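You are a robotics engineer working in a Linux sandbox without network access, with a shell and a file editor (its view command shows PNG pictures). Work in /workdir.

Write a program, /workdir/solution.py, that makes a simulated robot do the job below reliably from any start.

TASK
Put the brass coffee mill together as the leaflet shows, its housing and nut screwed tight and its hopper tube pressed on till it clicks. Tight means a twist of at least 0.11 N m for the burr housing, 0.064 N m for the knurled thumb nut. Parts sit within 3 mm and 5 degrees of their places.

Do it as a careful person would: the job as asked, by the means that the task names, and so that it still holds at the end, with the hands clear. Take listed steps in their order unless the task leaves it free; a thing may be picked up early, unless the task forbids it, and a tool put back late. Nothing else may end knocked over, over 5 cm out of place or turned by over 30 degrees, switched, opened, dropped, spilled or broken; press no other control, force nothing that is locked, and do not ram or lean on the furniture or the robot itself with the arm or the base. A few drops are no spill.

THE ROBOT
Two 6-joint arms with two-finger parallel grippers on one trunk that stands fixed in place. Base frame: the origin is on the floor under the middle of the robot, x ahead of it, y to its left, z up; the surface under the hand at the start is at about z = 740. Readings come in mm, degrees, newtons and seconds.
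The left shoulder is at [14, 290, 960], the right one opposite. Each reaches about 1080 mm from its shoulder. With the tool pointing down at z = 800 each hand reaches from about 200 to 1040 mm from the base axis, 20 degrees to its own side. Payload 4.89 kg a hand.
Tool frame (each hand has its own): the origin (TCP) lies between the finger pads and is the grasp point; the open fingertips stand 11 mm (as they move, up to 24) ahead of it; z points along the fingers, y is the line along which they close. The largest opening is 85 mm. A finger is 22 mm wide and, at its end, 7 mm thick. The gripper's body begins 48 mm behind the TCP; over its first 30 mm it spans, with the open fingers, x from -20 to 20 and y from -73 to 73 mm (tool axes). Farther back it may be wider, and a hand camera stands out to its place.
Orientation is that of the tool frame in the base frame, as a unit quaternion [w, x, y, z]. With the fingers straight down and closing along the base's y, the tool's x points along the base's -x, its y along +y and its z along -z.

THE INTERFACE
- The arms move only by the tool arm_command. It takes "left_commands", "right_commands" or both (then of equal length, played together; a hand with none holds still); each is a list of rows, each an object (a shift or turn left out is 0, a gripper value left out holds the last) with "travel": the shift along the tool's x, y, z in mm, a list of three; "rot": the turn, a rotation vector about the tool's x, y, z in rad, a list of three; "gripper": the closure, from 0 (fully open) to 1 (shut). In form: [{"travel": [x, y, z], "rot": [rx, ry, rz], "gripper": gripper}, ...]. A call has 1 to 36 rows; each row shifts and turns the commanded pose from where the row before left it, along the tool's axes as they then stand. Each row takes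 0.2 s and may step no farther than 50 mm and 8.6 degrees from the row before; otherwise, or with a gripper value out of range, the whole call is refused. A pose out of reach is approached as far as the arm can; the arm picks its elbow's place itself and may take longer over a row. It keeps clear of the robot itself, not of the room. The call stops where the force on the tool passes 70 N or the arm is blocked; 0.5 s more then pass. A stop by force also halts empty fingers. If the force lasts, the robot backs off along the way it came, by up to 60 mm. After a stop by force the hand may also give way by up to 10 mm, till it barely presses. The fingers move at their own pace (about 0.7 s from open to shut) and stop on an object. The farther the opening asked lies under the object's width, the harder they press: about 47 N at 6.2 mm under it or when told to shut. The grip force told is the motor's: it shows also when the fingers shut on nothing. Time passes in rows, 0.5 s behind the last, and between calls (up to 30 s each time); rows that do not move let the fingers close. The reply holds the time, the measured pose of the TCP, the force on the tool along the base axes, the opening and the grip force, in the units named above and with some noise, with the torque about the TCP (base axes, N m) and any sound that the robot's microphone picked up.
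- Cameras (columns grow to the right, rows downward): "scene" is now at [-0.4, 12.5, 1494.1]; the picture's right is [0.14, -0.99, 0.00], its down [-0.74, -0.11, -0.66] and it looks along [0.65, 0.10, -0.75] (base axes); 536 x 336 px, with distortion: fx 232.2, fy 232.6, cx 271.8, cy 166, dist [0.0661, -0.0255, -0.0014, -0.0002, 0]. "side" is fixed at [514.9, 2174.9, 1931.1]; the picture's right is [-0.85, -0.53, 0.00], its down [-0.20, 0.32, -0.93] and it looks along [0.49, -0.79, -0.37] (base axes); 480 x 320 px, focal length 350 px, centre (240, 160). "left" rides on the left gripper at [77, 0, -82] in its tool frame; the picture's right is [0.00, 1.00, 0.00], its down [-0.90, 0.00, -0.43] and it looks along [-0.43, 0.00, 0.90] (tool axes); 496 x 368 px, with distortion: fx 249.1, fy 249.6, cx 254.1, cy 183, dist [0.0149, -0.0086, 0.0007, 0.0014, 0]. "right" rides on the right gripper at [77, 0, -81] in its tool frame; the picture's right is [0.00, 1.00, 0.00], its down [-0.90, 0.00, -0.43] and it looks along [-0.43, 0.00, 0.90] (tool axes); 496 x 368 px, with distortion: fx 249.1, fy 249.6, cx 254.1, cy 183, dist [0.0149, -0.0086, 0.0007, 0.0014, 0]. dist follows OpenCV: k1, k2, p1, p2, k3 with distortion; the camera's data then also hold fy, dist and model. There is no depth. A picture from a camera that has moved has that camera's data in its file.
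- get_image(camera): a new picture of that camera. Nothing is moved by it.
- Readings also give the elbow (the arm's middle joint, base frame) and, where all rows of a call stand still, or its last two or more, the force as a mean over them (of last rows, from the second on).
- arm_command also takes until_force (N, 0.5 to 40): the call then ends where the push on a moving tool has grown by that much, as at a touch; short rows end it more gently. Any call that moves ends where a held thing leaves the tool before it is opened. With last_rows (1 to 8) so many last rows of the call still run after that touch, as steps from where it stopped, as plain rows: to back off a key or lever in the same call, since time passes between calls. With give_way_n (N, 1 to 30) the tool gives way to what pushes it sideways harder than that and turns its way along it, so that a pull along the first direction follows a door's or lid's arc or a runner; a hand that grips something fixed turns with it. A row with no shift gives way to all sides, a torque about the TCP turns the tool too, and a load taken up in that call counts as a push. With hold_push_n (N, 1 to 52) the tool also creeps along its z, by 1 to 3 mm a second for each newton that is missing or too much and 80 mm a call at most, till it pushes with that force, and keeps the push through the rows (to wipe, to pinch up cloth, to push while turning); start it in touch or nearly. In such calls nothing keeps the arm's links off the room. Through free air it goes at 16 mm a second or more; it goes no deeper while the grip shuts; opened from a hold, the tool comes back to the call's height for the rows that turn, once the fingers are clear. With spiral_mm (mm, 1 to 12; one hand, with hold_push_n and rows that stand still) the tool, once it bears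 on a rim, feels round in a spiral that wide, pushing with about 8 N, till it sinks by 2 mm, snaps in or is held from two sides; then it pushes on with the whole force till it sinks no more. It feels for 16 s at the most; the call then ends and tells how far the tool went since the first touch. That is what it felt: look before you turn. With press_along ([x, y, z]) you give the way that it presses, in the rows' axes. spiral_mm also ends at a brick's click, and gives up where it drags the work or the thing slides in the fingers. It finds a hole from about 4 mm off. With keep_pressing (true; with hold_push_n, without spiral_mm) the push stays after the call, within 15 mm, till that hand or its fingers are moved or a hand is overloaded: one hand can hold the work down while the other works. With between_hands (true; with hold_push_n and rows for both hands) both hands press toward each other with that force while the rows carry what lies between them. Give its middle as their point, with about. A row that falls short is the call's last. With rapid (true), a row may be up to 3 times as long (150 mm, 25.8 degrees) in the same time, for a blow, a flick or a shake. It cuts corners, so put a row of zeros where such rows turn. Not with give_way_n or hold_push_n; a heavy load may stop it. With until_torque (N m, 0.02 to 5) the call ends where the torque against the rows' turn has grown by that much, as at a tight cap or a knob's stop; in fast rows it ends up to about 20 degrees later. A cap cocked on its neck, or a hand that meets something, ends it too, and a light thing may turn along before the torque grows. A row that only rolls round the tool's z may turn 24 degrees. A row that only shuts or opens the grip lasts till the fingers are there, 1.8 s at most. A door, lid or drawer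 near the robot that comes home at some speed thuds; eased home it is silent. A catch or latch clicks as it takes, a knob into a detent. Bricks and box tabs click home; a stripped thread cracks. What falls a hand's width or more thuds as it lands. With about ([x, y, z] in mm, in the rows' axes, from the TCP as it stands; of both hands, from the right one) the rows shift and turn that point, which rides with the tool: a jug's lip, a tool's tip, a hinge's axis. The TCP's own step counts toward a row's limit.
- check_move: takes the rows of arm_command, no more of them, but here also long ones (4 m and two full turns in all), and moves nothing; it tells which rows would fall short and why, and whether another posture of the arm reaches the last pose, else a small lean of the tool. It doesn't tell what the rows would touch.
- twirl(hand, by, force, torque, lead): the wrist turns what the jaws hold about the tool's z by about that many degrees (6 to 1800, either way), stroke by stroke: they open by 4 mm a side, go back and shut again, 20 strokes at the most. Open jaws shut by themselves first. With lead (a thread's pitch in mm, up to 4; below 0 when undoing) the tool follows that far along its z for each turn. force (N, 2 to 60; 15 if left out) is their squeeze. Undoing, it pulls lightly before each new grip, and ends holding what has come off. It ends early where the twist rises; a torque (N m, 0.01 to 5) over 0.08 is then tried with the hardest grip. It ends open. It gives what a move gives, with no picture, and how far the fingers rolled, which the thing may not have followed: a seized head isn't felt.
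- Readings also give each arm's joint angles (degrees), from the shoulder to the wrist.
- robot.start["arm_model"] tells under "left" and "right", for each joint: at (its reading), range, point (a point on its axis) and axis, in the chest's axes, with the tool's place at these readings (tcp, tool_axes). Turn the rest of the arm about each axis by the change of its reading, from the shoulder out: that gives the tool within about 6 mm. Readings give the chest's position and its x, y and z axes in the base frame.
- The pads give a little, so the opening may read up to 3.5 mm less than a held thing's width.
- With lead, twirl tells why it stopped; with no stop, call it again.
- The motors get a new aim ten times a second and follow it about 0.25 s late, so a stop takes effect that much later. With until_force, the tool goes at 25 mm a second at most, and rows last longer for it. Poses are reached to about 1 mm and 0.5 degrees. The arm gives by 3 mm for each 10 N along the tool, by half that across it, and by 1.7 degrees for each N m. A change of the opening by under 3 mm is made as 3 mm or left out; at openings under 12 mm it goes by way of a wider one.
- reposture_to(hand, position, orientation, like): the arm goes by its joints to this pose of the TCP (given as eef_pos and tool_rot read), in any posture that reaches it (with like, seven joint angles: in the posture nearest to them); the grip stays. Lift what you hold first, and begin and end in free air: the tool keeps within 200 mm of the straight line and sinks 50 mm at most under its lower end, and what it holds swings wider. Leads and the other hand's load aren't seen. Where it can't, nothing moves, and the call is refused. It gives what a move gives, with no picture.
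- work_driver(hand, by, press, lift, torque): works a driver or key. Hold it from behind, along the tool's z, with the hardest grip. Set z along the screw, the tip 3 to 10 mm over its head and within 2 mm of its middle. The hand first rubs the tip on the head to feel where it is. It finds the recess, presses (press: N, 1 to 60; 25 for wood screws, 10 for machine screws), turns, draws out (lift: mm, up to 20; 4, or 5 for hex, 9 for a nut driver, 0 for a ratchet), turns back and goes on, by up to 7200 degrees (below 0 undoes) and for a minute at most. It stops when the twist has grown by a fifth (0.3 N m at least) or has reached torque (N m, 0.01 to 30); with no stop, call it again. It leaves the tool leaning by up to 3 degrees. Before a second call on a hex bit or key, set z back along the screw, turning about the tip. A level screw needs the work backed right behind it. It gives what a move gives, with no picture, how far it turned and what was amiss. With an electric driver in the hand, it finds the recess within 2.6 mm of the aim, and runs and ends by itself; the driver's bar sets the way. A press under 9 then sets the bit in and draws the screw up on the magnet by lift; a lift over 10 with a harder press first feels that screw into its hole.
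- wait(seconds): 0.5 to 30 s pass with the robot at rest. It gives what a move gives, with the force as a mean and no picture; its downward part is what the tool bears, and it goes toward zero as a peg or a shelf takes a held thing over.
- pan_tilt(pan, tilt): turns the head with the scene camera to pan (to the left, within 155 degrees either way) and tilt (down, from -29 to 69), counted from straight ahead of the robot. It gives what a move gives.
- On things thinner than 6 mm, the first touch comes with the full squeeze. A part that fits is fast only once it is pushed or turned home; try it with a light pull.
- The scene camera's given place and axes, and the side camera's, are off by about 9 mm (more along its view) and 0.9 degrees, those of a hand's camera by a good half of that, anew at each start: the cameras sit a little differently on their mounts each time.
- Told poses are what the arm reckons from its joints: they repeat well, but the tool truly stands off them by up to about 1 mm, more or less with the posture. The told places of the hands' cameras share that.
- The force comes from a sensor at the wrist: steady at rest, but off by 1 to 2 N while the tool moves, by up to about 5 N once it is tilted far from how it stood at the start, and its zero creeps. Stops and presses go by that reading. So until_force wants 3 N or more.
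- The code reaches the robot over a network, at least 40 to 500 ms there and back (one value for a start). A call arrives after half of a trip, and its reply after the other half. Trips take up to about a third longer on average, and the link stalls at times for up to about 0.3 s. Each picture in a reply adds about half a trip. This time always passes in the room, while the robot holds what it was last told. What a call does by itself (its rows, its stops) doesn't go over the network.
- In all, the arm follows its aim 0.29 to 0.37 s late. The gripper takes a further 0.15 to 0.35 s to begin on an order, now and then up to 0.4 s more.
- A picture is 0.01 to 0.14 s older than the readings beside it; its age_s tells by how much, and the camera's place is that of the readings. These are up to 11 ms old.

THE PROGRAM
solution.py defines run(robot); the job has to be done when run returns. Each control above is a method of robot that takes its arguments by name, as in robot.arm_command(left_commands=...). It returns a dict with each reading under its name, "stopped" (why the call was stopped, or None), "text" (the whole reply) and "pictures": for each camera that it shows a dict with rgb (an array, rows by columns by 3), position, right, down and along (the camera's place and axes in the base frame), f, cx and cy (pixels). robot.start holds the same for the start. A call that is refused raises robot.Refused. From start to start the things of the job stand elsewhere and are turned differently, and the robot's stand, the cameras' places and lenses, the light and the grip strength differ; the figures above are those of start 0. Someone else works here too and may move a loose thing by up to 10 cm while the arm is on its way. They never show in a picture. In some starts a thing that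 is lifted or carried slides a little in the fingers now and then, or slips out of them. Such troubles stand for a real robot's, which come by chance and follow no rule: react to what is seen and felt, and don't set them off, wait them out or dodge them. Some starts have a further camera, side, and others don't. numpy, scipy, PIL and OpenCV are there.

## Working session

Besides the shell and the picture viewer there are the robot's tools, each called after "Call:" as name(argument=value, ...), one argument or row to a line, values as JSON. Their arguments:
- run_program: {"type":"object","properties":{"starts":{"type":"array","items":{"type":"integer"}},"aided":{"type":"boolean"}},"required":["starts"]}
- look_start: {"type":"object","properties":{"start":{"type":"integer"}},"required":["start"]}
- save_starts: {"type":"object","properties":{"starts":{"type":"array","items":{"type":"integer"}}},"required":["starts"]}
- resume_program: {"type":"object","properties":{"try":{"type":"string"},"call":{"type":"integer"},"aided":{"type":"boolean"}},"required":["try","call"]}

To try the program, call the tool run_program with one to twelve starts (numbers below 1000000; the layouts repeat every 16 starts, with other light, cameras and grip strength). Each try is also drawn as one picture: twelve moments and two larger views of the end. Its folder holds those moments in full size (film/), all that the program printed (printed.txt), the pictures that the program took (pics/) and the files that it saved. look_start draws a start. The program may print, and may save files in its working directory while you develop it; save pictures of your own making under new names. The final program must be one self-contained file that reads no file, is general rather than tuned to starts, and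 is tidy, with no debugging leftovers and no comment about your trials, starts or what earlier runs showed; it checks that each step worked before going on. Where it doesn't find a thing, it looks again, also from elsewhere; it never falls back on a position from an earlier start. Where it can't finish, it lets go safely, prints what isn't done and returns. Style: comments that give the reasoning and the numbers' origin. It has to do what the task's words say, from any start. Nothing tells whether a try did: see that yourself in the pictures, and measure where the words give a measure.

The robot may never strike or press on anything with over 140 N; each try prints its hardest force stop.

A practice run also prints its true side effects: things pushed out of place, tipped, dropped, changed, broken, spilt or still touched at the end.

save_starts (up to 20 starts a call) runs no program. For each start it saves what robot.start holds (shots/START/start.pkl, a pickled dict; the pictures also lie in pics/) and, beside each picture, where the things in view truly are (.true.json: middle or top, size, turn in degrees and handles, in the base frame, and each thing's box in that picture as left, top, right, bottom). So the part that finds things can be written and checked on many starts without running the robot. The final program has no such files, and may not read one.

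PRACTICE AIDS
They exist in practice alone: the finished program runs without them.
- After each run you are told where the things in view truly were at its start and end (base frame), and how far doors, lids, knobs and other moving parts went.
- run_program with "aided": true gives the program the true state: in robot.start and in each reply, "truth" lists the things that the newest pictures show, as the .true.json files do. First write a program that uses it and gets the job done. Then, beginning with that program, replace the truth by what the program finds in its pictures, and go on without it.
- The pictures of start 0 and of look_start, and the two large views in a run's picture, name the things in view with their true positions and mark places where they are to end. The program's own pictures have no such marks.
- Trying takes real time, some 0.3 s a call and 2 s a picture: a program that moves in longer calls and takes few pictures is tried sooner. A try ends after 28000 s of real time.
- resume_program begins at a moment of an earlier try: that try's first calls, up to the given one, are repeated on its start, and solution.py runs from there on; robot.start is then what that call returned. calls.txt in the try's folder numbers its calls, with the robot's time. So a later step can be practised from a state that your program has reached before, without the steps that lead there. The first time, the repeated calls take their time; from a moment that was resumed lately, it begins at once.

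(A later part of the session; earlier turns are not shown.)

```bash
cd /workdir && cat src/p4* src/p5*
```

```text
# -------------------------------------------------------------------------------------- arms

FULL_OPENING = 85.2
# Link sizes, read off robot.start["arm_model"].
SHOULDER = np.array([60.0, 420.0, 960.0])
UPPER_ARM, FOREARM, ARM_OFFSET, WRIST_LINK, HAND_LENGTH = 425.0, 392.0, 134.0, 100.0, 242.0
# The joints' ranges, less a margin that also keeps off the stretched elbow and the straight wrist.
JOINT_LOW = np.array([-100, -60, 16, -50, 18, -170])
JOINT_HIGH = np.array([100, 100, 150, 260, 162, 170])
ROW_TIME = 0.2
ROWS_PER_CALL = 36
GIVE = np.array([0.15, 0.15, 0.42])    # mm per N, measured with the tool pointing down

# A part in the fingers: its pose in the tool frame and its width between the pads.
Load = namedtuple("Load", "name frame width")


def stretch(place):
    """How far the farther shoulder is from a place."""
    return np.hypot(place[0] - SHOULDER[0], abs(place[1]) + SHOULDER[1])


def hand_balls(opening):
    """Balls (x, y, z, radius) in the tool frame that wrap the gripper and its camera."""
    tip, side = fingertip(opening), opening / 2
    finger = [(x, side + 3.5, tip - back, 6.5) for x in (-5.5, 5.5) for back in (5, 15)]
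    finger += [(0, side + 7, tip - 31, 13), (0, side + 13, tip - 50, 17), (0, 30 + side / 2, -50, 24)]
    body = [(0, 0, -68, 22), (0, 0, -105, 42), (0, 0, -150, 44), (0, 0, -195, 46),
            (-38, 0, -97, 25), (50, 0, -95, 16), (77, 0, -86, 21)]
    return np.array(finger + [(x, -y, z, r) for x, y, z, r in finger] + body)


class Arm:
    """One arm: its kinematics, its readings and the rows that move it."""

    def __init__(self, robot, readings, name):
        self.robot, self.readings, self.name = robot, readings, name
        self.side = 1 if name == "left" else -1
        self.shoulder = SHOULDER * [1, self.side, 1]
        self.aim = self.pose      # rows add to the commanded pose, so that is kept track of
        self.mount = np.eye(4)    # the camera's true pose in the frame of its told one
        self.home = pose([430, self.side * 560, 1060], attitude(0, 0))    # out of the other arm's way
        self.station = self.aim   # where it waits while the other arm works
        self.load = None
        self.stopped, self.heard = None, ""

    @property
    def pose(self):
        w, x, y, z = self.readings[self.name + "_tool_rot"]
        return pose(self.readings[self.name + "_eef_pos"], Rotation.from_quat([x, y, z, w]).as_matrix())

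    @property
    def opening(self):
        return self.readings[self.name + "_grip_width"]

    @property
    def force(self):
        return np.array(self.readings.get(self.name + "_mean force", self.readings[self.name + "_wrist_force"]))

    @property
    def twist(self):
        return self.readings[self.name + "_torque"][2]

    @property
    def roll(self):
        """The wrist's last joint, counted in the sense of a turn about the tool's z."""
        return -self.side * self.readings[self.name + "_joint angles"][6]

    def posture(self, tool):
        """The six joint angles for a tool pose and balls along the links, or None if out of range."""
        wrist = tool[:3, 3] - HAND_LENGTH * tool[:3, 2] - self.shoulder
        if norm(wrist[:2]) < 2 * ARM_OFFSET:
            return None
        swing = np.arctan2(wrist[1], wrist[0]) + self.side * np.arcsin(ARM_OFFSET / norm(wrist[:2]))
        out = np.array([np.cos(swing), np.sin(swing), 0])
        across = np.array([-out[1], out[0], 0])
        link = unit(np.cross(tool[:3, 2], across))
        knuckle = wrist - WRIST_LINK * link
        cosine = (knuckle @ out) ** 2 + knuckle[2] ** 2 - UPPER_ARM ** 2 - FOREARM ** 2
        cosine /= 2 * UPPER_ARM * FOREARM
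        if abs(cosine) > 1:
            return None
        bend = np.arccos(cosine)
        lean = np.arctan2(knuckle @ out, knuckle[2]) - np.arctan2(FOREARM * np.sin(bend), UPPER_ARM + FOREARM * cosine)
        back = -self.side * tool[:3, 2]
        joints = np.degrees([-self.side * swing, lean, bend, lean + bend + np.arctan2(link[2], link @ out),
                             np.arccos(np.clip(back @ across, -1, 1)),
                             np.arctan2(np.cross(-link, tool[:3, 0]) @ back, -link @ tool[:3, 0])])
        if (joints < JOINT_LOW).any() or (joints > JOINT_HIGH).any():
            return None
        elbow = UPPER_ARM * (np.sin(lean) * out + np.cos(lean) * Z)
        corner = knuckle - (knuckle @ across) * across
        centres = np.vstack([np.linspace(elbow, corner, 6), np.linspace(corner, knuckle, 3)[1:],
                             np.linspace(knuckle, wrist, 3)[1:]]) + self.shoulder
        return joints, np.c_[centres, np.full(len(centres), 57.0)]

    def balls(self, tool, opening):
        """Balls in the base frame that wrap hand and arm, or None if the pose is out of range."""
        posture = self.posture(tool)
        if posture is None:
            return None
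        hand = hand_balls(opening)
        return np.vstack([np.c_[placed(tool, hand[:, :3]), hand[:, 3]], posture[1]])

    def call(self, control, **arguments):
        reply = getattr(self.robot, control)(**arguments)
        self.readings.update(reply)
        self.stopped = reply["stopped"]
        self.heard += str(reply.get("heard") or "")
        if self.stopped:    # the robot then goes on from where the tool is
            self.aim = self.pose

    def row_to(self, goal):
        """One row. The robot rounds rows to 0.1 mm, so the aim is advanced by the rounded row."""
        step = inv(self.aim) @ goal
        travel, rot = np.round(step[:3, 3], 1), np.round(np.radians(turn_of(step)), 3)
        if abs(rot[2]) > np.radians(8.3):    # only a pure roll may be that fast
            rot[:2] = 0
        self.aim = self.aim @ pose(travel, turn(np.degrees(rot)))
        return {"travel": travel.tolist(), "rot": rot.tolist()}

    def move(self, *goals, speed=150.0, roll_speed=115.0, opening=None, rest=0, **options):
        """Straight lines through the goals; returns whether the call ran to its end."""
        rows = []
        for goal in goals:
            start = self.aim
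            swing = turn_of(inv(start) @ goal)
            way = norm(goal[:3, 3] - start[:3, 3])
            rolls = norm(swing[:2]) < 0.3 and way < 0.02 * abs(swing[2])
            time = max(way / speed, norm(swing) / (roll_speed if rolls else 40.0))    # rows of 24 or 8.6 degrees
            count = int(np.ceil(time / ROW_TIME - 1e-3))
            rows += [self.row_to(between(start, goal, (k + 1) / count)) for k in range(count)]
        rows += [{} for _ in range(rest if rows else max(rest, 1))]
        if opening is not None:
            rows[0]["gripper"] = float(np.clip(1 - opening / FULL_OPENING, 0, 1))
        for done in range(0, len(rows), ROWS_PER_CALL):
            self.call("arm_command", **{self.name + "_commands": rows[done:done + ROWS_PER_CALL]}, **options)
            if self.stopped:
                return False
        return True

    def rise(self, height, **options):
        return self.move(shifted(self.aim, height * Z), **options)

    def jaws(self, opening):
        self.move(opening=opening)

    def spin(self, angle, lead=0.0, **options):
        """Rolls the tool about its own z, advancing by lead per turn."""
        steps = np.linspace(0, angle, int(abs(angle) / 92) + 2)[1:]
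        return self.move(*[self.aim @ pose(lead * step / 360 * Z, turn(step * Z)) for step in steps], **options)

    def centre(self, point, place):
        """Brings a point (tool frame) over a place. The arm only stops at whole
        millimetres, so the last fraction is made up by leaning the hand, by a degree at most."""
        for _ in range(3):
            lever = self.pose[:3, :3] @ point
            miss = (place - placed(self.pose, point)) * [1, 1, 0]
            if abs(miss).max() > 0.6:
                self.move(shifted(self.aim, np.round(miss)))
            elif norm(miss) > 0.2 and lever[2] < -20:
                lean = np.degrees(np.cross(lever[2] * Z, miss)) / lever[2] ** 2
                self.move(turned(self.aim, lean, self.aim[:3, 3]))

    def bear(self, push, zero):
        """Bears down with that force and no sideways load; zero is the force read out of touch."""
        for _ in range(3):
            miss = push * Z - (self.force - zero)
            if norm(miss) > 2.5:
                self.move(shifted(self.aim, -GIVE * miss), speed=25, rest=2)

    def ease(self):
        """Takes back a push, so that the hand does not spring down when it lets go."""
        bent = self.pose[2, 3] - self.aim[2, 3]
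        if bent > 0.7:
            self.rise(bent, speed=40)

    @property
    def held(self):
        """The pose of the part in the fingers."""
        return self.pose @ self.load.frame

    def check_load(self):
        if self.load and abs(self.opening - self.load.width) > 4:    # the pads give by up to 3.5 mm
            name, self.load = self.load.name, None
            raise Missing(name, "is not in the fingers")

    def release(self):
        self.ease()
        self.load = None
        self.jaws(self.opening + 16)

    def look(self):
        picture = self.robot.get_image(camera=self.name)["pictures"][self.name]
        return View(picture, self.mount, self.pose, self.opening)



# ---------------------------------------------------------------------- handling loose parts

PLUMB = -40.0    # at this pitch the camera is straight over the pads' lowest corners
YAWS = range(-180, 180, 15)
SEEN = 0.3       # support of a fit: 0.5 to 0.9 on the part itself, under 0.2 on bare table
# The width between the pads, and how far down a part they may reach and still clear the mill.
GRIPS = {"cup": (51, 22), "housing": (51, 12), "spindle": (8.8, 72), "ring": (40, 15.5),
         "tube": (51, 42), "lid": (51, 7.5), "crank": (16, 3), "nut": (19, 3)}
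# From these places (x, y, yaw of the left hand, mirrored for the right) the cameras cover all
# of the table that the arms reach.
SURVEY = [(600, 430, 0), (800, 430, -80), (780, 100, 0), (600, 60, 0)]
SURVEY_HEIGHT = TABLE + 300


def grasp(point, yaw, pitch, width):
    """The tool pose that has the lowest parts of the pads on either side of a point."""
    rotation = attitude(yaw, pitch)
    return pose(point - rotation @ [11 * np.sign(pitch), 0, fingertip(width)], rotation)


def holds(name, frame, pitches, by_knob=False):
    """Tool poses that grip a part as it lies, each with the load that it gives."""
    width, low = (19, 12) if by_knob else GRIPS[name]
    axis = by_knob * KNOB_REACH * X
    yaws = heading(frame[:3, 0]) + np.array([0, 180]) if name == "crank" and not by_knob else YAWS
    point = placed(frame, axis + low * Z)
    if tilt(frame) > 45:
        point = placed(frame, axis + MIDDLE[name][2] * Z) - 14 * Z    # its axis crosses the whole pad
        point[2] = max(point[2], TABLE + 3)
        yaws = heading(frame[:3, 2]) + np.array([0, 180]) if tilt(frame) < 135 else YAWS
    tools = [grasp(point, yaw, pitch, width) for yaw in yaws for pitch in pitches]
    return [(tool, Load(name, inv(tool) @ frame, width)) for tool in tools]


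def righted(frame, load):
    """How a part is turned once the hand that holds it slantwise has swung down and on, by 90 degrees."""
    return turn(90 * unit(np.cross((frame @ inv(load.frame))[:3, 2], -Z))) @ frame[:3, :3]


def useful_holds(name, frame):
    """For an upright part the holds with the camera straight over it, else those that right it."""
    if tilt(frame) < 45:
        return holds(name, frame, [PLUMB])
    return [(tool, load) for tool, load in holds(name, frame, (-45, 35, 45), by_knob=name == "crank")
            if tilt(righted(frame, load)) < tilt(frame) - 45]


def gap(balls, points):
    """The least gap between balls and things that count as solid from their points down."""
    apart = np.hypot(cdist(balls[:, :2], points[:, :2]), np.maximum(balls[:, 2:3] - points[:, 2], 0))
    return (apart - balls[:, 3:]).min(initial=np.inf)


def sweep(start, goal, winding, stride):
    """Poses one row apart from start to goal, with extra whole turns (winding) about the vertical."""
    swing = wrapped(yaw_of(goal) - yaw_of(start)) + winding
    unturned = turned(goal, -swing * Z, goal[:3, 3])
    angle = np.hypot(swing, norm(turn_of(inv(start) @ unturned)))
    shares = np.linspace(0, 1, int(max(norm(goal[:3, 3] - start[:3, 3]) / stride, angle / 7.8)) + 2)
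    poses = [between(start, unturned, share) for share in shares]
    return [turned(frame, share * swing * Z, frame[:3, 3]) for frame, share in zip(poses, shares)]


class Bench:
    """Knows where things lie on the table, and moves hands and parts about among them."""

    def __init__(self, robot):
        readings = dict(robot.start)
        self.arms = [Arm(robot, readings, name) for name in ("left", "right")]
        self.parts = {}                  # poses of the things that are in no hand
        self.walls = np.zeros((0, 3))    # tops of what may stand behind the free table
        self.spots = np.zeros((0, 3))    # places well inside the free table
        self.dazzled = set()             # arms whose pictures are washed out

    def other(self, arm):
        return self.arms[arm is self.arms[0]]

    # Planning

    def room(self, arm, tool, opening, load=None, touching=()):
        """The least gap round an arm and its load; fingers and load may touch the named things."""
        balls = arm.balls(tool, opening)
        if balls is None:
            return -np.inf
        gaps = list((balls[:, 2] - balls[:, 3] - TABLE)[balls[:, 3] > 15])    # only the pads go right down
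        waiting = self.other(arm).balls(self.other(arm).station, self.other(arm).opening)
        if waiting is not None:
            gaps.append((cdist(balls[:, :3], waiting[:, :3]) - balls[:, 3:] - waiting[:, 3]).min())
        bulk = balls[balls[:, 3] > 20]
        if load:
            balls = np.vstack([balls, np.insert(placed(tool @ load.frame, CLOUD[load.name]), 3, 2.0, axis=1)])
        gaps.append(gap(balls, self.walls))
        for name, frame in self.parts.items():
            gaps.append(gap(bulk if name in touching else balls, placed(frame, CLOUD[name])))
        return min(gaps)

    def merit(self, arm, tools, opening, load=None, touching=()):
        """How well some poses suit an arm, by the room round it and in its joints; 0 if they don't."""
        room, ease = 15, 40
        for tool in tools:
            room = min(room, self.room(arm, tool, opening, load, touching))
            if room < 4:
                return 0
            joints = arm.posture(tool)[0]
            ease = min(ease, *(joints - JOINT_LOW), *(JOINT_HIGH - joints))
        rolling = abs(-arm.side * joints[5] - arm.roll)
        return (room + ease / 3 + (360 - rolling) / 100) * (0.1 if arm in self.dazzled else 1)

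    def travel(self, arm, goal, opening=None):
        """Goes up, across as low as there is room, and down to the goal."""
        other = self.other(arm)
        if norm(other.aim[:3, 3] - other.station[:3, 3]) > 30:
            self.travel(other, other.station)
        speed = 130 if arm.load else 220
        widest = max(arm.opening, opening or 0)
        lowest = max(arm.aim[2, 3], goal[2, 3])
        heights = np.arange(lowest, max(lowest, 1100) + 1, 30)
        # If the hand cannot turn on the direct way, it turns pointing down, nearer to the shoulder.
        for nearer, height, winding in product((0, 0.1, 0.25), heights, (0, 360, -360)):
            inner = ends = [shifted(end, (height - end[2, 3]) * Z) for end in (arm.aim, goal)]
            if nearer:
                inner = [pose(end[:3, 3] + nearer * (arm.shoulder - end[:3, 3]) * [1, 1, 0], attitude(yaw_of(end), 0))
                         for end in ends]
            legs = (ends[0], inner[0], 0), (*inner, winding), (inner[1], ends[1], 0)
            path = [tool for leg in legs for tool in sweep(*leg, speed * ROW_TIME)]
            # The ends of the way may be tight places; away from them the margin grows to 15 mm.
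            margins = np.minimum(2 + cdist(np.array(path)[:, :3, 3], np.array(ends)[:, :3, 3]).min(1) / 4, 15)
            if all(map(arm.posture, path)) and all(self.room(arm, tool, widest, arm.load) > margin
                                                   for tool, margin in zip(path, margins)):
                arm.move(*path, goal, speed=speed, opening=opening, rest=1)
                arm.check_load()
                if norm(arm.pose[:3, 3] - goal[:3, 3]) > 5:
                    raise Trouble(f"the {arm.name} arm was stopped on its way")
                return
        raise Trouble(f"there is no free way for the {arm.name} arm")

    def park(self):
        for arm in sorted(self.arms, key=lambda arm: -norm(arm.aim[:3, 3] - arm.station[:3, 3])):
            self.travel(arm, arm.home)
            arm.station = arm.home

    # Looking

    def overview(self, arm, places):
        views = []
        for x, y, yaw in places:
            tool = pose([x, y, SURVEY_HEIGHT], attitude(yaw, 0))
            if self.room(arm, tool, FULL_OPENING) > 14:
                self.travel(arm, tool, None if arm.load else FULL_OPENING)
                views.append(arm.look())
        return views

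    def survey(self, arm):
        return self.overview(arm, np.array(SURVEY) * [1, arm.side, arm.side])

    def explore(self):
        """Looks over the whole table: finds the parts, corrects the cameras and maps the free space."""
        self.park()
        views = {arm: self.survey(arm) for arm in self.arms}
        glare = {arm: np.mean([view.rgb.min(2) > 250 for view in views[arm]]) for arm in self.arms}
        self.dazzled = {arm for arm in self.arms if glare[arm] > max(0.04, glare[self.other(arm)])}
        for arm in self.arms:
            calibrate_roughly(views[arm])
        clear = [view for arm in self.arms if arm not in self.dazzled for view in views[arm]]
        self.parts = detect(clear, [name for name in SEAT if name != "spindle"] + ["block"], {})
        for arm in self.arms:
            calibrate(views[arm], self.parts)
        self.walls, self.spots = map_table(clear)

    def find(self, name, near):
        """Looks for a thing round a place, then all over the table."""
        self.parts.pop(name, None)
        arms = sorted(self.arms, key=lambda arm: (arm in self.dazzled, norm(arm.pose[:3, 3] - near)))
        # The clear part of the picture is centred some 30 mm beyond the hand; 840 is its reach up there.
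        shoulder = arms[0].shoulder
        way = (near - 30 * X - shoulder) * [1, 1, 0]
        x, y, _ = shoulder + way * min(1, 790 / norm(way))
        views = self.overview(arms[0], [(x, y - 40, 0), (x - 40, y + 40, 0)])
        for arm in [None] + arms:
            views += self.survey(arm) if arm else []
            self.parts.update(detect(views, [name], self.parts, fallen=name in GRIPS))
            if name in self.parts:
                return
        raise Trouble(f"the {name} is nowhere to be seen")

    def hiding(self, name):
        """The things that may hide some of the named one."""
        return [(SHAPES[other], frame) for other, frame in self.parts.items() if other != name] + [
            (SHAPES[arm.load.name], arm.held) for arm in self.arms if arm.load and arm.load.name != name]

    def spot(self, view, name, reach):
        """Measures a thing where it is expected."""
        frame, support = locate(view, SHAPES[name], [self.parts[name]], reach, ON_TABLE, self.hiding(name))
        if support < SEEN:
            raise Missing(name, "is not where it was")
        self.parts[name] = frame

    # Taking and putting down

    def hover(self, tool, load):
        """The pose over a hold from which the fingertips (up to 27 mm below the TCP) clear the part."""
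        top = placed(tool @ load.frame, CORNERS[load.name])[:, 2].max()
        return shifted(tool, (top + 47 - tool[2, 3]) * Z)

    def ranked(self, choices, touching=()):
        """The possible ones among some holds, the best first, as (arm, load)."""
        rated = [(self.merit(arm, [tool, self.hover(tool, load)], load.width + 28, None, touching), arm, load)
                 for arm in self.arms for tool, load in choices]
        return [(arm, load) for merit, arm, load in sorted(rated, key=first, reverse=True) if merit]

    def reach_for(self, arm, load):
        """Brings the open fingers round a part. It is measured from above, and once more between
        the fingers, since it may be moved up to the last moment."""
        def tool():
            return self.parts[load.name] @ inv(load.frame)

        self.travel(arm, self.hover(tool(), load), load.width + 28)
        self.spot(arm.look(), load.name, 12)
        arm.move(self.hover(tool(), load))
        free = arm.move(tool(), speed=25, until_force=6)
        self.spot(arm.look(), load.name, 4)
        if not free:
            raise Trouble(f"the fingers met something on their way to the {load.name}")
        if norm(tool()[:3, 3] - arm.pose[:3, 3]) > 1:
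            arm.move(tool())

    def take(self, arm, load):
        self.reach_for(arm, load)
        arm.jaws(0)
        frame = inv(arm.pose) @ self.parts.pop(load.name)
        frame[1, 3] = load.frame[1, 3]    # the jaws centre what they close on
        arm.load = load._replace(frame=frame)
        arm.check_load()
        arm.rise(25, speed=60)
        arm.check_load()

    def free_spots(self, name):
        """Places with room for a hand all round, those first that both arms reach best."""
        spots = self.spots
        for other, frame in self.parts.items():
            if other != name:    # what stands tall has to clear the hand's camera as well
                margin = 115 if placed(frame, CORNERS[other])[:, 2].max() > TABLE + 100 else 62
                spots = spots[cdist(spots[:, :2], placed(frame, CLOUD[other])[:, :2]).min(1) > margin]
        return sorted(spots, key=stretch)

    def resting_tool(self, arm, load, rotation):
        """A tool pose that sets the load down on a free spot, turned like that but at a heading
        that lets the work go on."""
        rotation = levelled(rotation) if tilt(rotation) < 45 else rotation
        for spot in self.free_spots(load.name)[:300:15]:
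            frames = [resting(load.name, turn(yaw * Z) @ rotation, spot) for yaw in YAWS]
            rated = [(self.merit(arm, [tool, self.hover(tool, load)], load.width + 16, None, [load.name]), tool)
                     for tool in frames @ inv(load.frame)]
            for merit, tool in sorted(rated, key=first, reverse=True):
                if merit and self.ranked(useful_holds(load.name, tool @ load.frame), [load.name]):
                    return tool
        return None

    def put_down(self, arm, tool):
        name = arm.load.name
        self.travel(arm, shifted(tool, 12 * Z))
        arm.rise(-18, speed=12, until_force=4)
        self.parts[name] = resting(name, (tool @ arm.load.frame)[:3, :3], placed(arm.held, MIDDLE[name]))
        arm.release()
        self.spot(arm.look(), name, 8)

    def shift(self, name):
        """Moves a part to a handy spot. One that is not upright gets a quarter turn towards that,
        if a hand can come at it from the right side where it lies."""
        frame = self.parts[name]
        plans = [(arm, load, righted(frame, load)) for arm, load in self.ranked(useful_holds(name, frame))
                 if tilt(frame) > 45]
        plans += [(arm, load, frame[:3, :3])
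                  for arm, load in self.ranked(holds(name, frame, (-40, -20, 0, 20, 40), by_knob=name == "crank"))]
        for arm, load, rotation in plans:
            tool = self.resting_tool(arm, load, rotation)
            if tool is not None:
                self.take(arm, load)
                self.put_down(arm, tool)
                return
        raise Trouble(f"no hand can take the {name} where it lies")
```

```bash
cd /workdir && cat src/p6*; cat dev/mock.py; cat dev/f.sh dev/lg.sh dev/vw.py; ls runs | tail -20
```

```text
# ------------------------------------------------------------------------------ the assembly

# The narrow places that each part passes on its way down: what it has to be centred on, the
# height on the part of the opening that meets it, and the heights of the part's underside just
# before and past it. Housing and nut come to rest on their threads, the tube on its catch.
Passage = namedtuple("Passage", "guide level before past")
PASSAGES = {
    "housing": [Passage("body", 0, 48, 40.5)],
    "spindle": [Passage("body", 0, 55, 39)],
    "ring": [Passage("tip", 0, 180, 150), Passage("body", 0, 72, 55)],
    "tube": [Passage("tip", 60, 119, 87), Passage("body", 0, 83, 63)],
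    "lid": [Passage("tip", 15, 164, 142), Passage("body", 0, 139, 130)],
    "crank": [Passage("tip", 0, 178, 168), Passage("square", 0, 165, 151)],
    "nut": [Passage("tip", 0, 178, 171.5)],
}
# Where to try next when a part lands on an edge: rings of places, or turns for the crank's square.
SIDESTEPS = np.vstack([np.zeros(3), circle(0.6, 0, 6), circle(1.2, 0, 10)])
SQUARE_TURNS = [0] + [sign * angle for angle in range(6, 46, 6) for sign in (1, -1)]
STROKE = 320.0    # of the wrist's 350 degrees


class Assembly(Bench):
    def __init__(self, robot):
        super().__init__(robot)
        self.mill = "cup"    # the name of the shape that the mill's body has so far
        self.riders = []     # the parts on the mill that are kept track of by themselves

    @property
    def on_mill(self):
        return [self.mill] + self.riders

    def persist(self, step, *arguments):
        """Runs a step, and after a trouble runs it again from how things then are."""
        lost = None
        for tries_left in reversed(range(6)):
            try:
                if lost:
                    self.look_for(*lost)
                    lost = None
                return step(*arguments)
            except Trouble as trouble:
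                if not tries_left:
                    raise
                print(f"Trying again: {trouble}.")
                arm = max(self.arms, key=lambda arm: norm(arm.aim[:3, 3] - arm.station[:3, 3]))
                if not arm.load:
                    arm.release()
                if isinstance(trouble, Missing):
                    lost = trouble.name, arm.pose[:3, 3]

    def look_for(self, name, near):
        if name in self.on_mill:
            before = self.parts[self.mill]
            riders = {rider: self.parts.pop(rider) for rider in self.riders}
            self.find(self.mill, near)
            self.parts.update(riders)
            self.carry_riders(before)
        else:
            self.find(name, near)

    def carry_riders(self, before):
        for name in self.riders:
            self.parts[name] = shifted(self.parts[name], self.parts[self.mill][:3, 3] - before[:3, 3])

    def join(self, name):
        """From now on a seated part counts as one with the mill's body."""
        self.riders.remove(name)
        del self.parts[name]
        self.parts["mill up to the " + name] = self.parts.pop(self.mill)
        self.mill = "mill up to the " + name

    # Measuring

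    def spot_mill(self, view, reach):
        before = self.parts[self.mill]
        self.parts[self.mill] = pose([*before[:2, 3], TABLE])
        self.spot(view, self.mill, reach)
        self.carry_riders(before)

    def spot_tip(self, view, reach):
        """Measures how the spindle leans in its bush."""
        frame, others = self.parts["spindle"], self.hiding("spindle")
        foot = self.parts[self.mill][:3, 3] + SEAT["spindle"] * Z
        end, support = locate(view, SHAPES["spindle"][2:], [frame], reach, (3, 3, 0, 0, 0, 0), others)
        if support > SEEN:
            self.parts["spindle"] = pose(foot, leaning(placed(end, HEIGHT["spindle"] * Z) - foot) @ levelled(frame))

    def spot_load(self, view, arm):
        """Measures the part in the fingers, where it can slide, and tip about the closing line."""
        name, across = arm.load.name, view.tool[:3, 1]
        ahead = np.cross(across, Z)
        play = np.block([[np.array([2 * ahead, 0.5 * across, Z]), np.zeros((3, 3))], [np.zeros(3), across]])
        frame, support = locate(view, SHAPES[name], [arm.held], 4, play, axes=(ahead, Z))
        if support < SEEN:
            raise Trouble(f"the {name} has moved in the fingers")
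        arm.load = arm.load._replace(frame=inv(view.tool) @ frame)

    # Setting a part on the mill

    def approach(self, arm, load):
        """The best tool pose beside the mill, from which the camera sees it past the load; None
        if the arm cannot set the load on from any side."""
        top = HEIGHT["spindle"] + SEAT["spindle"] if "spindle" in self.riders else HEIGHT[self.mill]
        beside = max(PASSAGES[load.name][-1].before, 80)
        best = 0, None
        square = load.name == "crank" and heading(self.parts["spindle"][:3, 0])
        for yaw in square + np.arange(0, 360, 90) if load.name == "crank" else YAWS:
            seated = pose(self.parts[self.mill][:3, 3], turn(yaw * Z)) @ inv(load.frame)
            way = [shifted(seated, height * Z) for height in (SEAT[load.name], top + 40)]
            if load.name == "crank":
                way += [turned(way[0], angle * Z, self.parts[self.mill][:3, 3]) for angle in (-15, 15)]
            aside = shifted(seated, beside * Z + 75 * direction(yaw_of(seated)))
            merit = min(self.merit(arm, way, load.width + 16, None, self.on_mill + [load.name]),
                        self.merit(arm, [aside, shifted(aside, 80 * Z)], load.width, load, [load.name]))
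            best = max(best, (merit, aside), key=first)
        return best[1]

    def fetch(self, name):
        """Takes a part with the camera straight over it, if need be after moving or righting it."""
        for _ in range(4):
            if name not in self.parts:
                raise Missing(name, "has not been seen yet")
            if tilt(self.parts[name]) < 45:
                for arm, load in self.ranked(holds(name, self.parts[name], [PLUMB]), self.on_mill):
                    if self.approach(arm, load) is not None:
                        self.take(arm, load)
                        return arm
            self.shift(name)
        raise Trouble(f"the {name} cannot be brought upright into a hand")

    def guide(self, passage):
        """The point that a passage is centred on."""
        if passage.guide == "body":
            return self.parts[self.mill][:3, 3]
        return placed(self.parts["spindle"], HEIGHT["spindle"] * Z)

    def feed(self, arm, passage, rotation):
        """Lowers the held part through a passage; where it lands on an edge, it is lifted and tried
        a little to one side."""
        if passage.guide == "square":
            rotation = turn(wrapped(heading(self.parts["spindle"][:3, 0]) - heading(rotation[:, 0]), 90) * Z) @ rotation
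            trials = [(np.zeros(3), angle) for angle in SQUARE_TURNS]
        else:
            trials = [(step, 0) for step in SIDESTEPS]
        for step, angle in trials:
            place = self.guide(passage) + step
            start = pose([*place[:2], TABLE + passage.before], turn(angle * Z) @ rotation) @ inv(arm.load.frame)
            arm.move(start, speed=25, until_force=6)
            arm.centre(placed(arm.load.frame, passage.level * Z), place)
            arm.rise(passage.past - passage.before - 2.5, speed=10, until_force=4)
            arm.check_load()
            height = arm.held[2, 3] - TABLE
            if height < passage.past + 1.8:
                return
            arm.rise(passage.before - height, speed=40)
        raise Trouble(f"the {arm.load.name} does not go in")

    def set_on(self, name):
        """Sets a part on the mill and lets go of it."""
        arm = next((arm for arm in self.arms if arm.load), None) or self.fetch(name)
        aside = self.approach(arm, arm.load)
        if aside is None:
            raise Trouble(f"the {arm.name} arm cannot bring the {name} to the mill")
        self.travel(arm, aside)
        # Part and mill are measured in one picture, so what is left of the camera's error drops out.
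        view = arm.look()
        self.spot_load(view, arm)
        self.spot_mill(view, 10)
        rotation = levelled(arm.held)
        top = max(placed(self.parts[part], CORNERS[part])[:, 2].max() for part in self.on_mill)
        self.travel(arm, pose([*self.guide(PASSAGES[name][0])[:2], top + 6], rotation) @ inv(arm.load.frame))
        if "spindle" in self.riders:    # its tip now shows through the part
            self.spot_tip(arm.look(), 8 if name in ("ring", "tube") else 2)    # the tube's hub steadies it
        for passage in PASSAGES[name]:
            self.feed(arm, passage, rotation)
        self.parts[name] = arm.held
        arm.release()
        self.spot(arm.look(), name, 8)
        self.riders.append(name)

    # Fastening

    def overhead(self, name, width, low):
        """The arm that best reaches a part on the mill from straight above, and its hold there."""
        self.parts[name] = frame = pose(self.parts[name][:3, 3])
        tools = [grasp(placed(frame, low * Z), yaw, 0, width) for yaw in YAWS]
        ranked = self.ranked([(tool, Load(name, inv(tool) @ frame, width)) for tool in tools], self.on_mill)
        if not ranked:
            raise Trouble(f"no hand reaches the {name} from above")
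        return ranked[0]

    def screw(self, arm, load, lead, squeeze, pushes, torque):
        """Turns a part clockwise, one stroke for each push, till it twice refuses at that torque."""
        for push in pushes:
            arm.spin(-STROKE / 2 - arm.roll, rest=2)
            zero = arm.force
            arm.jaws(load.width - squeeze)
            arm.bear(push, zero)
            tight = not arm.spin(STROKE - 20, lead, until_torque=torque)
            if tight:
                arm.bear(push, zero)
                tight = not arm.spin(20, roll_speed=10, until_torque=torque)
            arm.ease()
            arm.jaws(load.width + 12)
            if tight:
                return
        raise Trouble(f"the {load.name} does not come tight")

    def screw_housing(self):
        """The fingertips grip the spigot and bear on the shoulder under it. The push holds the cup
        still by its friction on the table, some 0.011 N m per N."""
        arm, load = self.overhead("housing", 45, 26.5)
        self.reach_for(arm, load)
        self.screw(arm, load, 2.0, 8, (12, 22, 22, 28, 34, 40), 0.16)
        arm.look()
        self.join("housing")

    def press_tube(self):
        """Presses on the rim with both fingertips, harder and harder, till the catch clicks."""
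        arm, load = self.overhead("tube", 42, HEIGHT["tube"] + 3)
        self.travel(arm, shifted(self.parts["tube"] @ inv(load.frame), 20 * Z), load.width)
        self.spot(arm.look(), "tube", 6)
        arm.move(self.parts["tube"] @ inv(load.frame), rest=2)
        zero = arm.force
        for push in range(12, 61, 8):
            arm.bear(push, zero)
            if any("snap" in each.heard for each in self.arms):
                break
        height = arm.pose[2, 3] - fingertip(load.width) - HEIGHT["tube"] - TABLE
        arm.ease()
        arm.rise(15)
        if not any("snap" in each.heard for each in self.arms):
            raise Trouble(f"the tube does not click, {height - SEAT['tube']:.1f} mm over its seat")
        self.join("tube")

    def stop_crank(self, helper, worker):
        """Stands the helper's shut fingers just ahead of the knob, so that the spindle cannot turn
        along with the nut."""
        axis, crank = self.parts[self.mill][:3, 3], heading(self.parts["crank"][:3, 0])
        best = 0, None
        for ahead, pitch in product(range(25, 330, 10), (70, 60)):
            bearing = crank - ahead
            tool = grasp(axis + (KNOB_REACH - 8) * direction(bearing) + (SEAT["crank"] + 4) * Z, bearing + 180, pitch, 0)
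            merit = self.merit(helper, [tool, shifted(tool, 60 * Z)], 0, None, ["crank"])
            best = max(best, (merit * (1 - ahead / 1000), tool), key=first)
        if best[1] is None:
            raise Trouble("the second hand cannot get at the crank")
        return best[1]

    def screw_nut(self):
        arm, load = self.overhead("nut", 19, 3)
        helper = self.other(arm)
        arm.station = self.parts["nut"] @ inv(load.frame)
        post = self.stop_crank(helper, arm)
        arm.station = arm.home
        self.travel(helper, shifted(post, 45 * Z), 0)
        helper.move(post, speed=25, until_force=5)
        helper.station = post
        self.reach_for(arm, load)
        self.screw(arm, load, 1.0, 2.5, [6] * 12, 0.11)
        arm.look()

    def site_cup(self):
        """The mill is built where both hands reach it and have room."""
        if "block" in self.parts:
            self.parts["spindle"] = shifted(self.parts["block"], 5 * Z)
        place = self.parts["cup"][:3, 3]
        if stretch(place) > 830 or cdist([place], self.free_spots("cup")).min() > 8:
            self.shift("cup")

    def set_ring(self):
        self.set_on("ring")
        self.join("ring")

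    def set_lid(self):
        self.set_on("lid")
        self.join("lid")

    def steps(self):
        return [("find the parts", self.explore),
                ("stand the cup within reach", self.site_cup),
                ("set the burr housing on the cup", self.set_on, "housing"),
                ("screw the housing tight", self.screw_housing),
                ("put the spindle in", self.set_on, "spindle"),
                ("put the ring burr in", self.set_ring),
                ("set the hopper tube on", self.set_on, "tube"),
                ("press the tube till it clicks", self.press_tube),
                ("put the lid on", self.set_lid),
                ("put the crank on", self.set_on, "crank"),
                ("set the thumb nut on", self.set_on, "nut"),
                ("screw the nut tight", self.screw_nut)]


def run(robot):
    assembly = Assembly(robot)
    steps = assembly.steps()
    try:
        while steps:
            assembly.persist(*steps[0][1:])
            print("Done:", steps.pop(0)[0])
    except (Trouble, robot.Refused) as trouble:
        print(f"Stopped: {trouble}. Not done: {', '.join(map(first, steps))}.")
    assembly.park()
# kinematic mock: runs the whole job's planning on true layouts (optionally with parts moved)
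exec(open('/workdir/dev/off.py').read())
import json, time
def layout(s):
    T={}
    for d in glob.glob('/workdir/shots/*'):
        if int(d.split('/')[-1])%16==s:
            for f in glob.glob(d+'/pics/*.true.json'):
                for t in json.load(open(f))['things']: T[t['name']]=t
    return {NAMES[n]:true_pose(t) for n,t in T.items() if n in NAMES}
CLOCK=[0]
def setpose(arm,T,q=None):
    r=arm.readings; x,y,z,w=Rotation.from_matrix(T[:3,:3]).as_quat()
    r[arm.name+'_eef_pos']=T[:3,3].copy(); r[arm.name+'_tool_rot']=[w,x,y,z]
    p=arm.posture(T)
    if p is not None: r[arm.name+'_joint angles']=[0]*6+[p[0][5]]
    else: print('    !! out of range',T[:3,3],yaw_of(T),sys._getframe(3).f_code.co_name)
def call(self,control,**a):
    rows=a[self.name+'_commands']; CLOCK[0]+=len(rows)*.2+.9; setpose(self,self.aim); self.stopped=None
    if 'gripper' in rows[0]: self.readings[self.name+'_grip_width']=85.2*(1-rows[0]['gripper'])
    if 'until_torque' in a or sys._getframe(3).f_code.co_name=='put_down' and 'until_force' in a: self.stopped='x'
Arm.call=call; Arm.look=lambda s:None; Arm.bear=lambda s,*a:setattr(s,'heard','snap')
def cl(s):
    if s.load: s.readings[s.name+'_grip_width']=s.load.width
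Arm.check_load=cl
for n in dir(Assembly):
    if n.startswith('spot') or n.startswith('check_'): setattr(Assembly,n,lambda s,*a,**k:None)
def trial(s,rng=None):
    class R: start=pickle.load(open(f'/workdir/shots/{s}/start.pkl','rb')); Refused=OSError
    A=Assembly(R); P=layout(s); P['block']=shifted(P['spindle'],-5*Z)
    xy=np.array([placed(T,MIDDLE[n]) for n,T in P.items()]); front,back=xy[:,0].min()-5,xy[:,0].max()+100
    msg=''
    if rng is not None:
        n=rng.choice([k for k in P if k not in('spindle','block')])
        for _ in range(99):
            T=shifted(P[n],rng.uniform(60,100)*direction(rng.uniform(0,360))); c=placed(T,MIDDLE[n])
            if front<c[0]<back-50 and min(cdist(placed(T,CLOUD[n]),placed(F,CLOUD[k])).min() for k,F in P.items() if k!=n)>20: P[n]=T; msg=f'{n}->{c[:2]}'; break
    def explore():
        A.park(); nv=[len(A.survey(a)) for a in A.arms]; A.parts=dict(P); assert nv==[4,4],nv
        A.walls=np.array([(back,y,1005) for y in np.arange(-210,211,10.)+xy[:,1].mean()])
        A.spots=np.array([(x,y,740.) for x in np.arange(front,back-60,10) for y in range(-400,500,10)])
    A.explore=explore; CLOCK[0]=0; t=time.time(); sh=[]; o=A.shift; A.shift=lambda n,*a:(sh.append(n),o(n,*a))[1]
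    try:
        for st in A.steps(): st[1](*st[2:])
        A.park(); res='ok'
    except Trouble as e: res=f'FAIL {st[0]}: {e}'
    if res!='ok' or rng is None: print(s,msg,res,A.parts.get(A.mill,np.eye(4))[:2,3],sh,f'{CLOCK[0]:.0f}s cpu {time.time()-t:.0f}',flush=True)
    return A
if __name__=='__main__':
    for s in (map(int,sys.argv[2:]) if sys.argv[2:] else range(16)):
        for k in range(max(1,int(sys.argv[1]))): trial(s,np.random.default_rng(s*100+k) if int(sys.argv[1]) else None)
#!/bin/bash
# filter for log lines on stdin
sed -E 's/ +/ /g; s/\[ /[/g; s/\. /  /g; s/\.\]/]/g; s/ +/ /g; s/ \]/]/g; s/ daim=\[[^]]*\]//; s/ q7=[-0-9]*//; s/ g=[0-9.]*//; s/ Tz=[-0-9.]*//; s/stopped in //; s/\((left|right) hand\): //' | cut -c1-${1:-140}
#!/bin/bash
# lg.sh dir from to : compact log between two patterns
sed -n "/$2/,/$3/p" $1/log.txt | grep -v " travel<\| sweep" | sed -E 's/ +/ /g; s/\[ /[/g; s/\. /  /g; s/\.\]/]/g; s/ +/ /g; s/ \]/]/g; s/<[a-z_]+//; s/ daim=\[[^]]*\]//' | cut -c1-${4:-150}
# vw.py cols size spec... ; spec = dir:num[:names[:half]] ; overlays the poses known at the NEXT saved view (or this one with names in caps)
exec(open('/workdir/dev/off.py').read())
ims=[]
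for sp in sys.argv[3:]:
    d,n,names,half=(sp.split(':')+['',''])[:4]
    d=glob.glob(f'/workdir/runs/{d}')[0]
    v=load(glob.glob(f'{d}/v{int(n):03d}_*')[0]); nx=glob.glob(f'{d}/v{int(n)+1:03d}_*'); w=pickle.load(open(nx[0],'rb')) if nx else v.d
    P={**v.d['parts'],**w['parts']}
    if v.d['load']: P[v.d['load'][0]]=v.tool@(w['load'] or v.d['load'])[1]
    elif w['load'] : P[w['load'][0]]=v.tool@w['load'][1]
    if v.d['mill']!=w['mill']: P.pop(w['mill'],None)
    ns=[v.d['mill'] if k=='mill' else k for k in names.split(',') if k and k!='-']
    cs=[Contour(v,SHAPES[k.lstrip('-')],P[k.lstrip('-')],[(SHAPES[o],P[o]) for o in P if o!=k.lstrip('-')]) for k in ns]
    cs=[c for c in cs if len(c)]
    lab=f"{d.split('_')[-1]} {os.path.basename(v.file)[:-4]}"
    class E: pixels=np.array([[-99,-99.]])
    if not cs: ims.append(tile(v,[E],int(half or 200),int(sys.argv[2]),lab,(252,245 if half else 184))); continue
    px=np.vstack([c.pixels for c in cs])
    ims.append(tile(v,[E] if names[0]=='-' else cs,int(half or 0),int(sys.argv[2]),lab,(px.min(0)+px.max(0))/2))
sheet(ims,int(sys.argv[1]))
021_start1
021_start2
021_start3
022_start1
023_start1
024_start12
025_start12
026_start16
026_start19
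026_start21
026_start22
026_start25
026_start30
026_start31
026_start45
028_start0
029_start1
029_start12
029_start3
029_start8
```

View /workdir/start0/pics/000_scene.png

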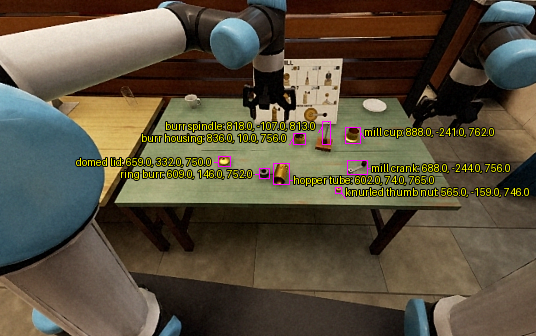

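```bash
cd /workdir && ls runs/029_start8 | tr '\n' ' '; cat dev/off.py; cat dev/m5.py; tail -30 runs/029_start8/log.txt | dev/f.sh
```

```text
calls.txt film film.png log.txt pics printed.txt solution.py v001_overview.pkl v002_overview.pkl v003_overview.pkl v004_overview.pkl v005_overview.pkl v006_overview.pkl v007_overview.pkl v008_overview.pkl v009_reach_for.pkl v010_reach_for.pkl v011_set_on.pkl v012_set_on.pkl v013_reach_for.pkl v014_reach_for.pkl v015_screw_housing.pkl v016_reach_for.pkl v017_reach_for.pkl v018_set_on.pkl v019_set_on.pkl v020_reach_for.pkl v021_reach_for.pkl v022_set_on.pkl v023_set_on.pkl v024_set_on.pkl v025_reach_for.pkl v026_reach_for.pkl v027_put_down.pkl v028_reach_for.pkl v029_reach_for.pkl v030_set_on.pkl v031_set_on.pkl v032_set_on.pkl v033_press_tube.pkl v034_reach_for.pkl v035_reach_for.pkl v036_set_on.pkl v037_set_on.pkl v038_set_on.pkl v039_reach_for.pkl v040_reach_for.pkl v041_set_on.pkl v042_set_on.pkl v043_set_on.pkl v044_set_on.pkl # offline helpers: exec the sources, load pickled views
import glob, pickle, sys, os
for _f in sorted(glob.glob('/workdir/src/p*.py')): exec(compile(open(_f).read(), _f, 'exec'))
np.set_printoptions(precision=2, suppress=True, linewidth=170)
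NAMES={'mill cup':'cup','burr housing':'housing','burr spindle':'spindle','ring burr':'ring','hopper tube':'tube','domed lid':'lid','mill crank':'crank','knurled thumb nut':'nut','spindle block':'block'}
HT={'cup':45,'housing':33,'spindle':136,'ring':24,'tube':75,'lid':21,'crank':32,'nut':13,'block':19}
def true_pose(t):
    n=NAMES[t['name']]; R=turn(t['yaw']*Z); c=np.array(t['centre'],float)
    if t['tilt']>45 or n=='tube' and t['foot_top_z'][1]-t['foot_top_z'][0]<60: R=R@turn(90*Y); return pose(c-R[:,2]*HT[n]/2,R)
    c[2]=t['foot_top_z'][0]
    if n=='crank': c-=35.3*R[:,0]
    return pose(c,R)
def load(f,mounts=None):
    d=pickle.load(open(f,'rb')); p=dict(d['pic'])
    if p['rgb'].ndim!=3: p['rgb']=cv2.imdecode(p['rgb'],1)
    m=d.get('mount',np.eye(4)) if mounts is None else mounts[d['arm']]
    v=View(p,m,d['tool'],d['opening']); v.arm=d['arm']; v.file=f; v.d=d; v.opening=d['opening']
    v.truth={NAMES[t['name']]:true_pose(t) for t in d.get('truth') or [] if t['name'] in NAMES}
    return v
def tile(v,contours,half=None,size=420,label='',centre=None,gaps=True):
    px=np.vstack([c.pixels for c in contours]); c=(px.min(0)+px.max(0))/2 if centre is None else np.array(centre,float)
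    half=half or (px.max(0)-px.min(0)).max()/2+8; s=size/(2*half)
    A=np.array([[-s,0,size/2+s*c[0]],[0,-s,size/2+s*c[1]]])
    im=cv2.warpAffine((255*(v.rgb[...,::-1]/255)**.8).astype(np.uint8),A,(size,size),flags=cv2.INTER_CUBIC)
    for k,cn in enumerate(contours):
        for p in cn.pixels@A[:,:2].T+A[:,2]: cv2.circle(im,tuple(np.round(p*16).astype(int).tolist()),14,[(255,0,0),(255,0,255),(0,0,255),(255,255,0)][k%4],-1,cv2.LINE_AA,4)
    cv2.putText(im,label,(3,13),0,.45,(0,255,255),1,cv2.LINE_AA); return im
def sheet(ims,cols,out='/tmp/m.png'):
    H=max(i.shape[0] for i in ims); W=max(i.shape[1] for i in ims); M=np.zeros((-(-len(ims)//cols)*H,cols*W,3),np.uint8)
    for k,im in enumerate(ims): M[k//cols*H:k//cols*H+im.shape[0],k%cols*W:k%cols*W+im.shape[1]]=im
    cv2.imwrite(out,M)
exec(open('dev/off.py').read())
import time
names=['cup','housing','lid','tube','nut','ring','crank','block']
for d in ['runs/025_start12']+sorted(glob.glob('runs/026*')):
    M={'left':np.eye(4),'right':np.eye(4)}
    V=[load(f,M) for f in sorted(glob.glob(d+'/v*survey.pkl'))]
    tr={}; [tr.update(v.truth) for v in V]; tr['block']=shifted(tr['spindle'],-5*Z)
    for a in M: calibrate_roughly([v for v in V if v.arm==a])
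    t1=time.time(); DEBUG.clear()
    F=detect([v for v in V if (v.rgb.min(2)>250).mean()<.04],names,{}); t2=time.time()
    print(d,' '.join(f"{n} {norm(placed(F[n],MIDDLE[n])-placed(tr[n],MIDDLE[n])):.1f}" if n in F else n+' MISSING' for n in names),f'{t2-t1:.1f}s', 'tube dir',round(heading(F['tube'][:3,2])),round(heading(tr['tube'][:3,2])))
    o=[]
    for n in names:
        ok=[(c+np.mean(s),c,np.mean(s)) for m,p,c,s in DEBUG if m==n and norm(p-placed(tr[n],MIDDLE[n]))<20] or [(0,0,0)]
        bad=[(c+np.mean(s),c,np.mean(s)) for m,p,c,s in DEBUG if m==n and norm(p-placed(tr[n],MIDDLE[n]))>20] or [(0,0,0)]
        o.append('%s %.2f+%.2f/%.2f+%.2f'%(n,*max(ok)[1:],*max(bad)[1:]))
    print('   ',*o)
    print('    engr',np.array([engraving(v,locate(v,SHAPES['tube'],[F['tube']],5,ON_TABLE)[0]) for v in V if v.shows(v.project(placed(F['tube'],CORNERS['tube']))).all()]))
    for a in M:
        W=[v for v in V if v.arm==a]
        for k in range(1):
            G={n:locate(min(W,key=lambda v:norm(v.pose[:3,3]-f[:3,3])),SHAPES[n],[f],6,ON_TABLE)[0] for n,f in F.items()}
            calibrate(W,G)
    print('   ',*[f'{M[a][:3,3]} {turn_of(M[a])}' for a in M])
c365 t=632.7 r feed<set_on n=1 p=[622.7 135.4 945.3] yaw=-123.3 w=18.8 F=[-1.3 1.5 6.1] 
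c366 t=634.1 r feed<set_on n=11 p=[621.9 136.2 945.2] yaw=-140.1 w=18.8 F=[-2.3 1.5 6.2] 
c367 t=635.2 r centre<feed n=1 p=[622.4 136.5 945.2] yaw=-140.5 w=18.8 F=[-2.3 1.4 6] 
c368 t=636.4 r centre<feed n=1 p=[622.2 135.7 945.3] yaw=-140.6 w=18.8 F=[-0.9 3.5 6.4] 
c369 t=637.5 r centre<feed n=1 p=[621.7 135.3 945.4] yaw=-140.6 w=18.8 F=[-1.2 3.7 6] 
 miss [-0.05 1.46] lean [-1.5 0.05]
c370 t=638.9 r feed<set_on n=9 p=[621.6 135 945.4] yaw=-140.6 w=18.8 F=[-1.4 1.4 1.4] STOP row 3 the force on the tool changed by as muc 
c371 t=640.0 r feed<set_on n=1 p=[621.7 134.8 945.4] yaw=-140.5 w=18.8 F=[-0.8 1.5 6.2] 
## t=640 Trying again: the crank does not go in.
## t=640 Trying again: there is no free way for the right arm.
## t=640 Trying again: there is no free way for the right arm.
## t=640 Trying again: there is no free way for the right arm.
## t=640 Stopped: there is no free way for the right arm Not done: put the crank on, set the thumb nut on, screw the nut tight.
## t=640 Traceback (most recent call last):
 File "solution.py", line 1479, in run
 try: _run(robot)
 ~~~~^^^^^^^
 File "solution.py", line 1412, in run
 assembly.park()
 ~~~~~~~~~~~~~^^
 File "solution.py", line 967, in park
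 self.travel(arm, arm.home)
 ~~~~~~~~~~~^^^^^^^^^^^^^^^
 File "solution.py", line 963, in travel
 raise Trouble(f"there is no free way for the {arm.name} arm")
<run_path>.Trouble: there is no free way for the right arm

mount left [-4.06 2.71 -2.89] [-0.19 0.11 -0.02]
mount right [6.52 2.6 -7.82] [-0.15 -0.27 -0.07]
## t=640 end cpu 17 calls 371
```

```bash
cd /workdir && python3 dev/vw.py 3 420 029_start8:37::110 029_start8:38::110 029_start8:39:crank:150 029_start8:40:crank:180 029_start8:41::190 029_start8:42::190
```

```text
(no output)
```

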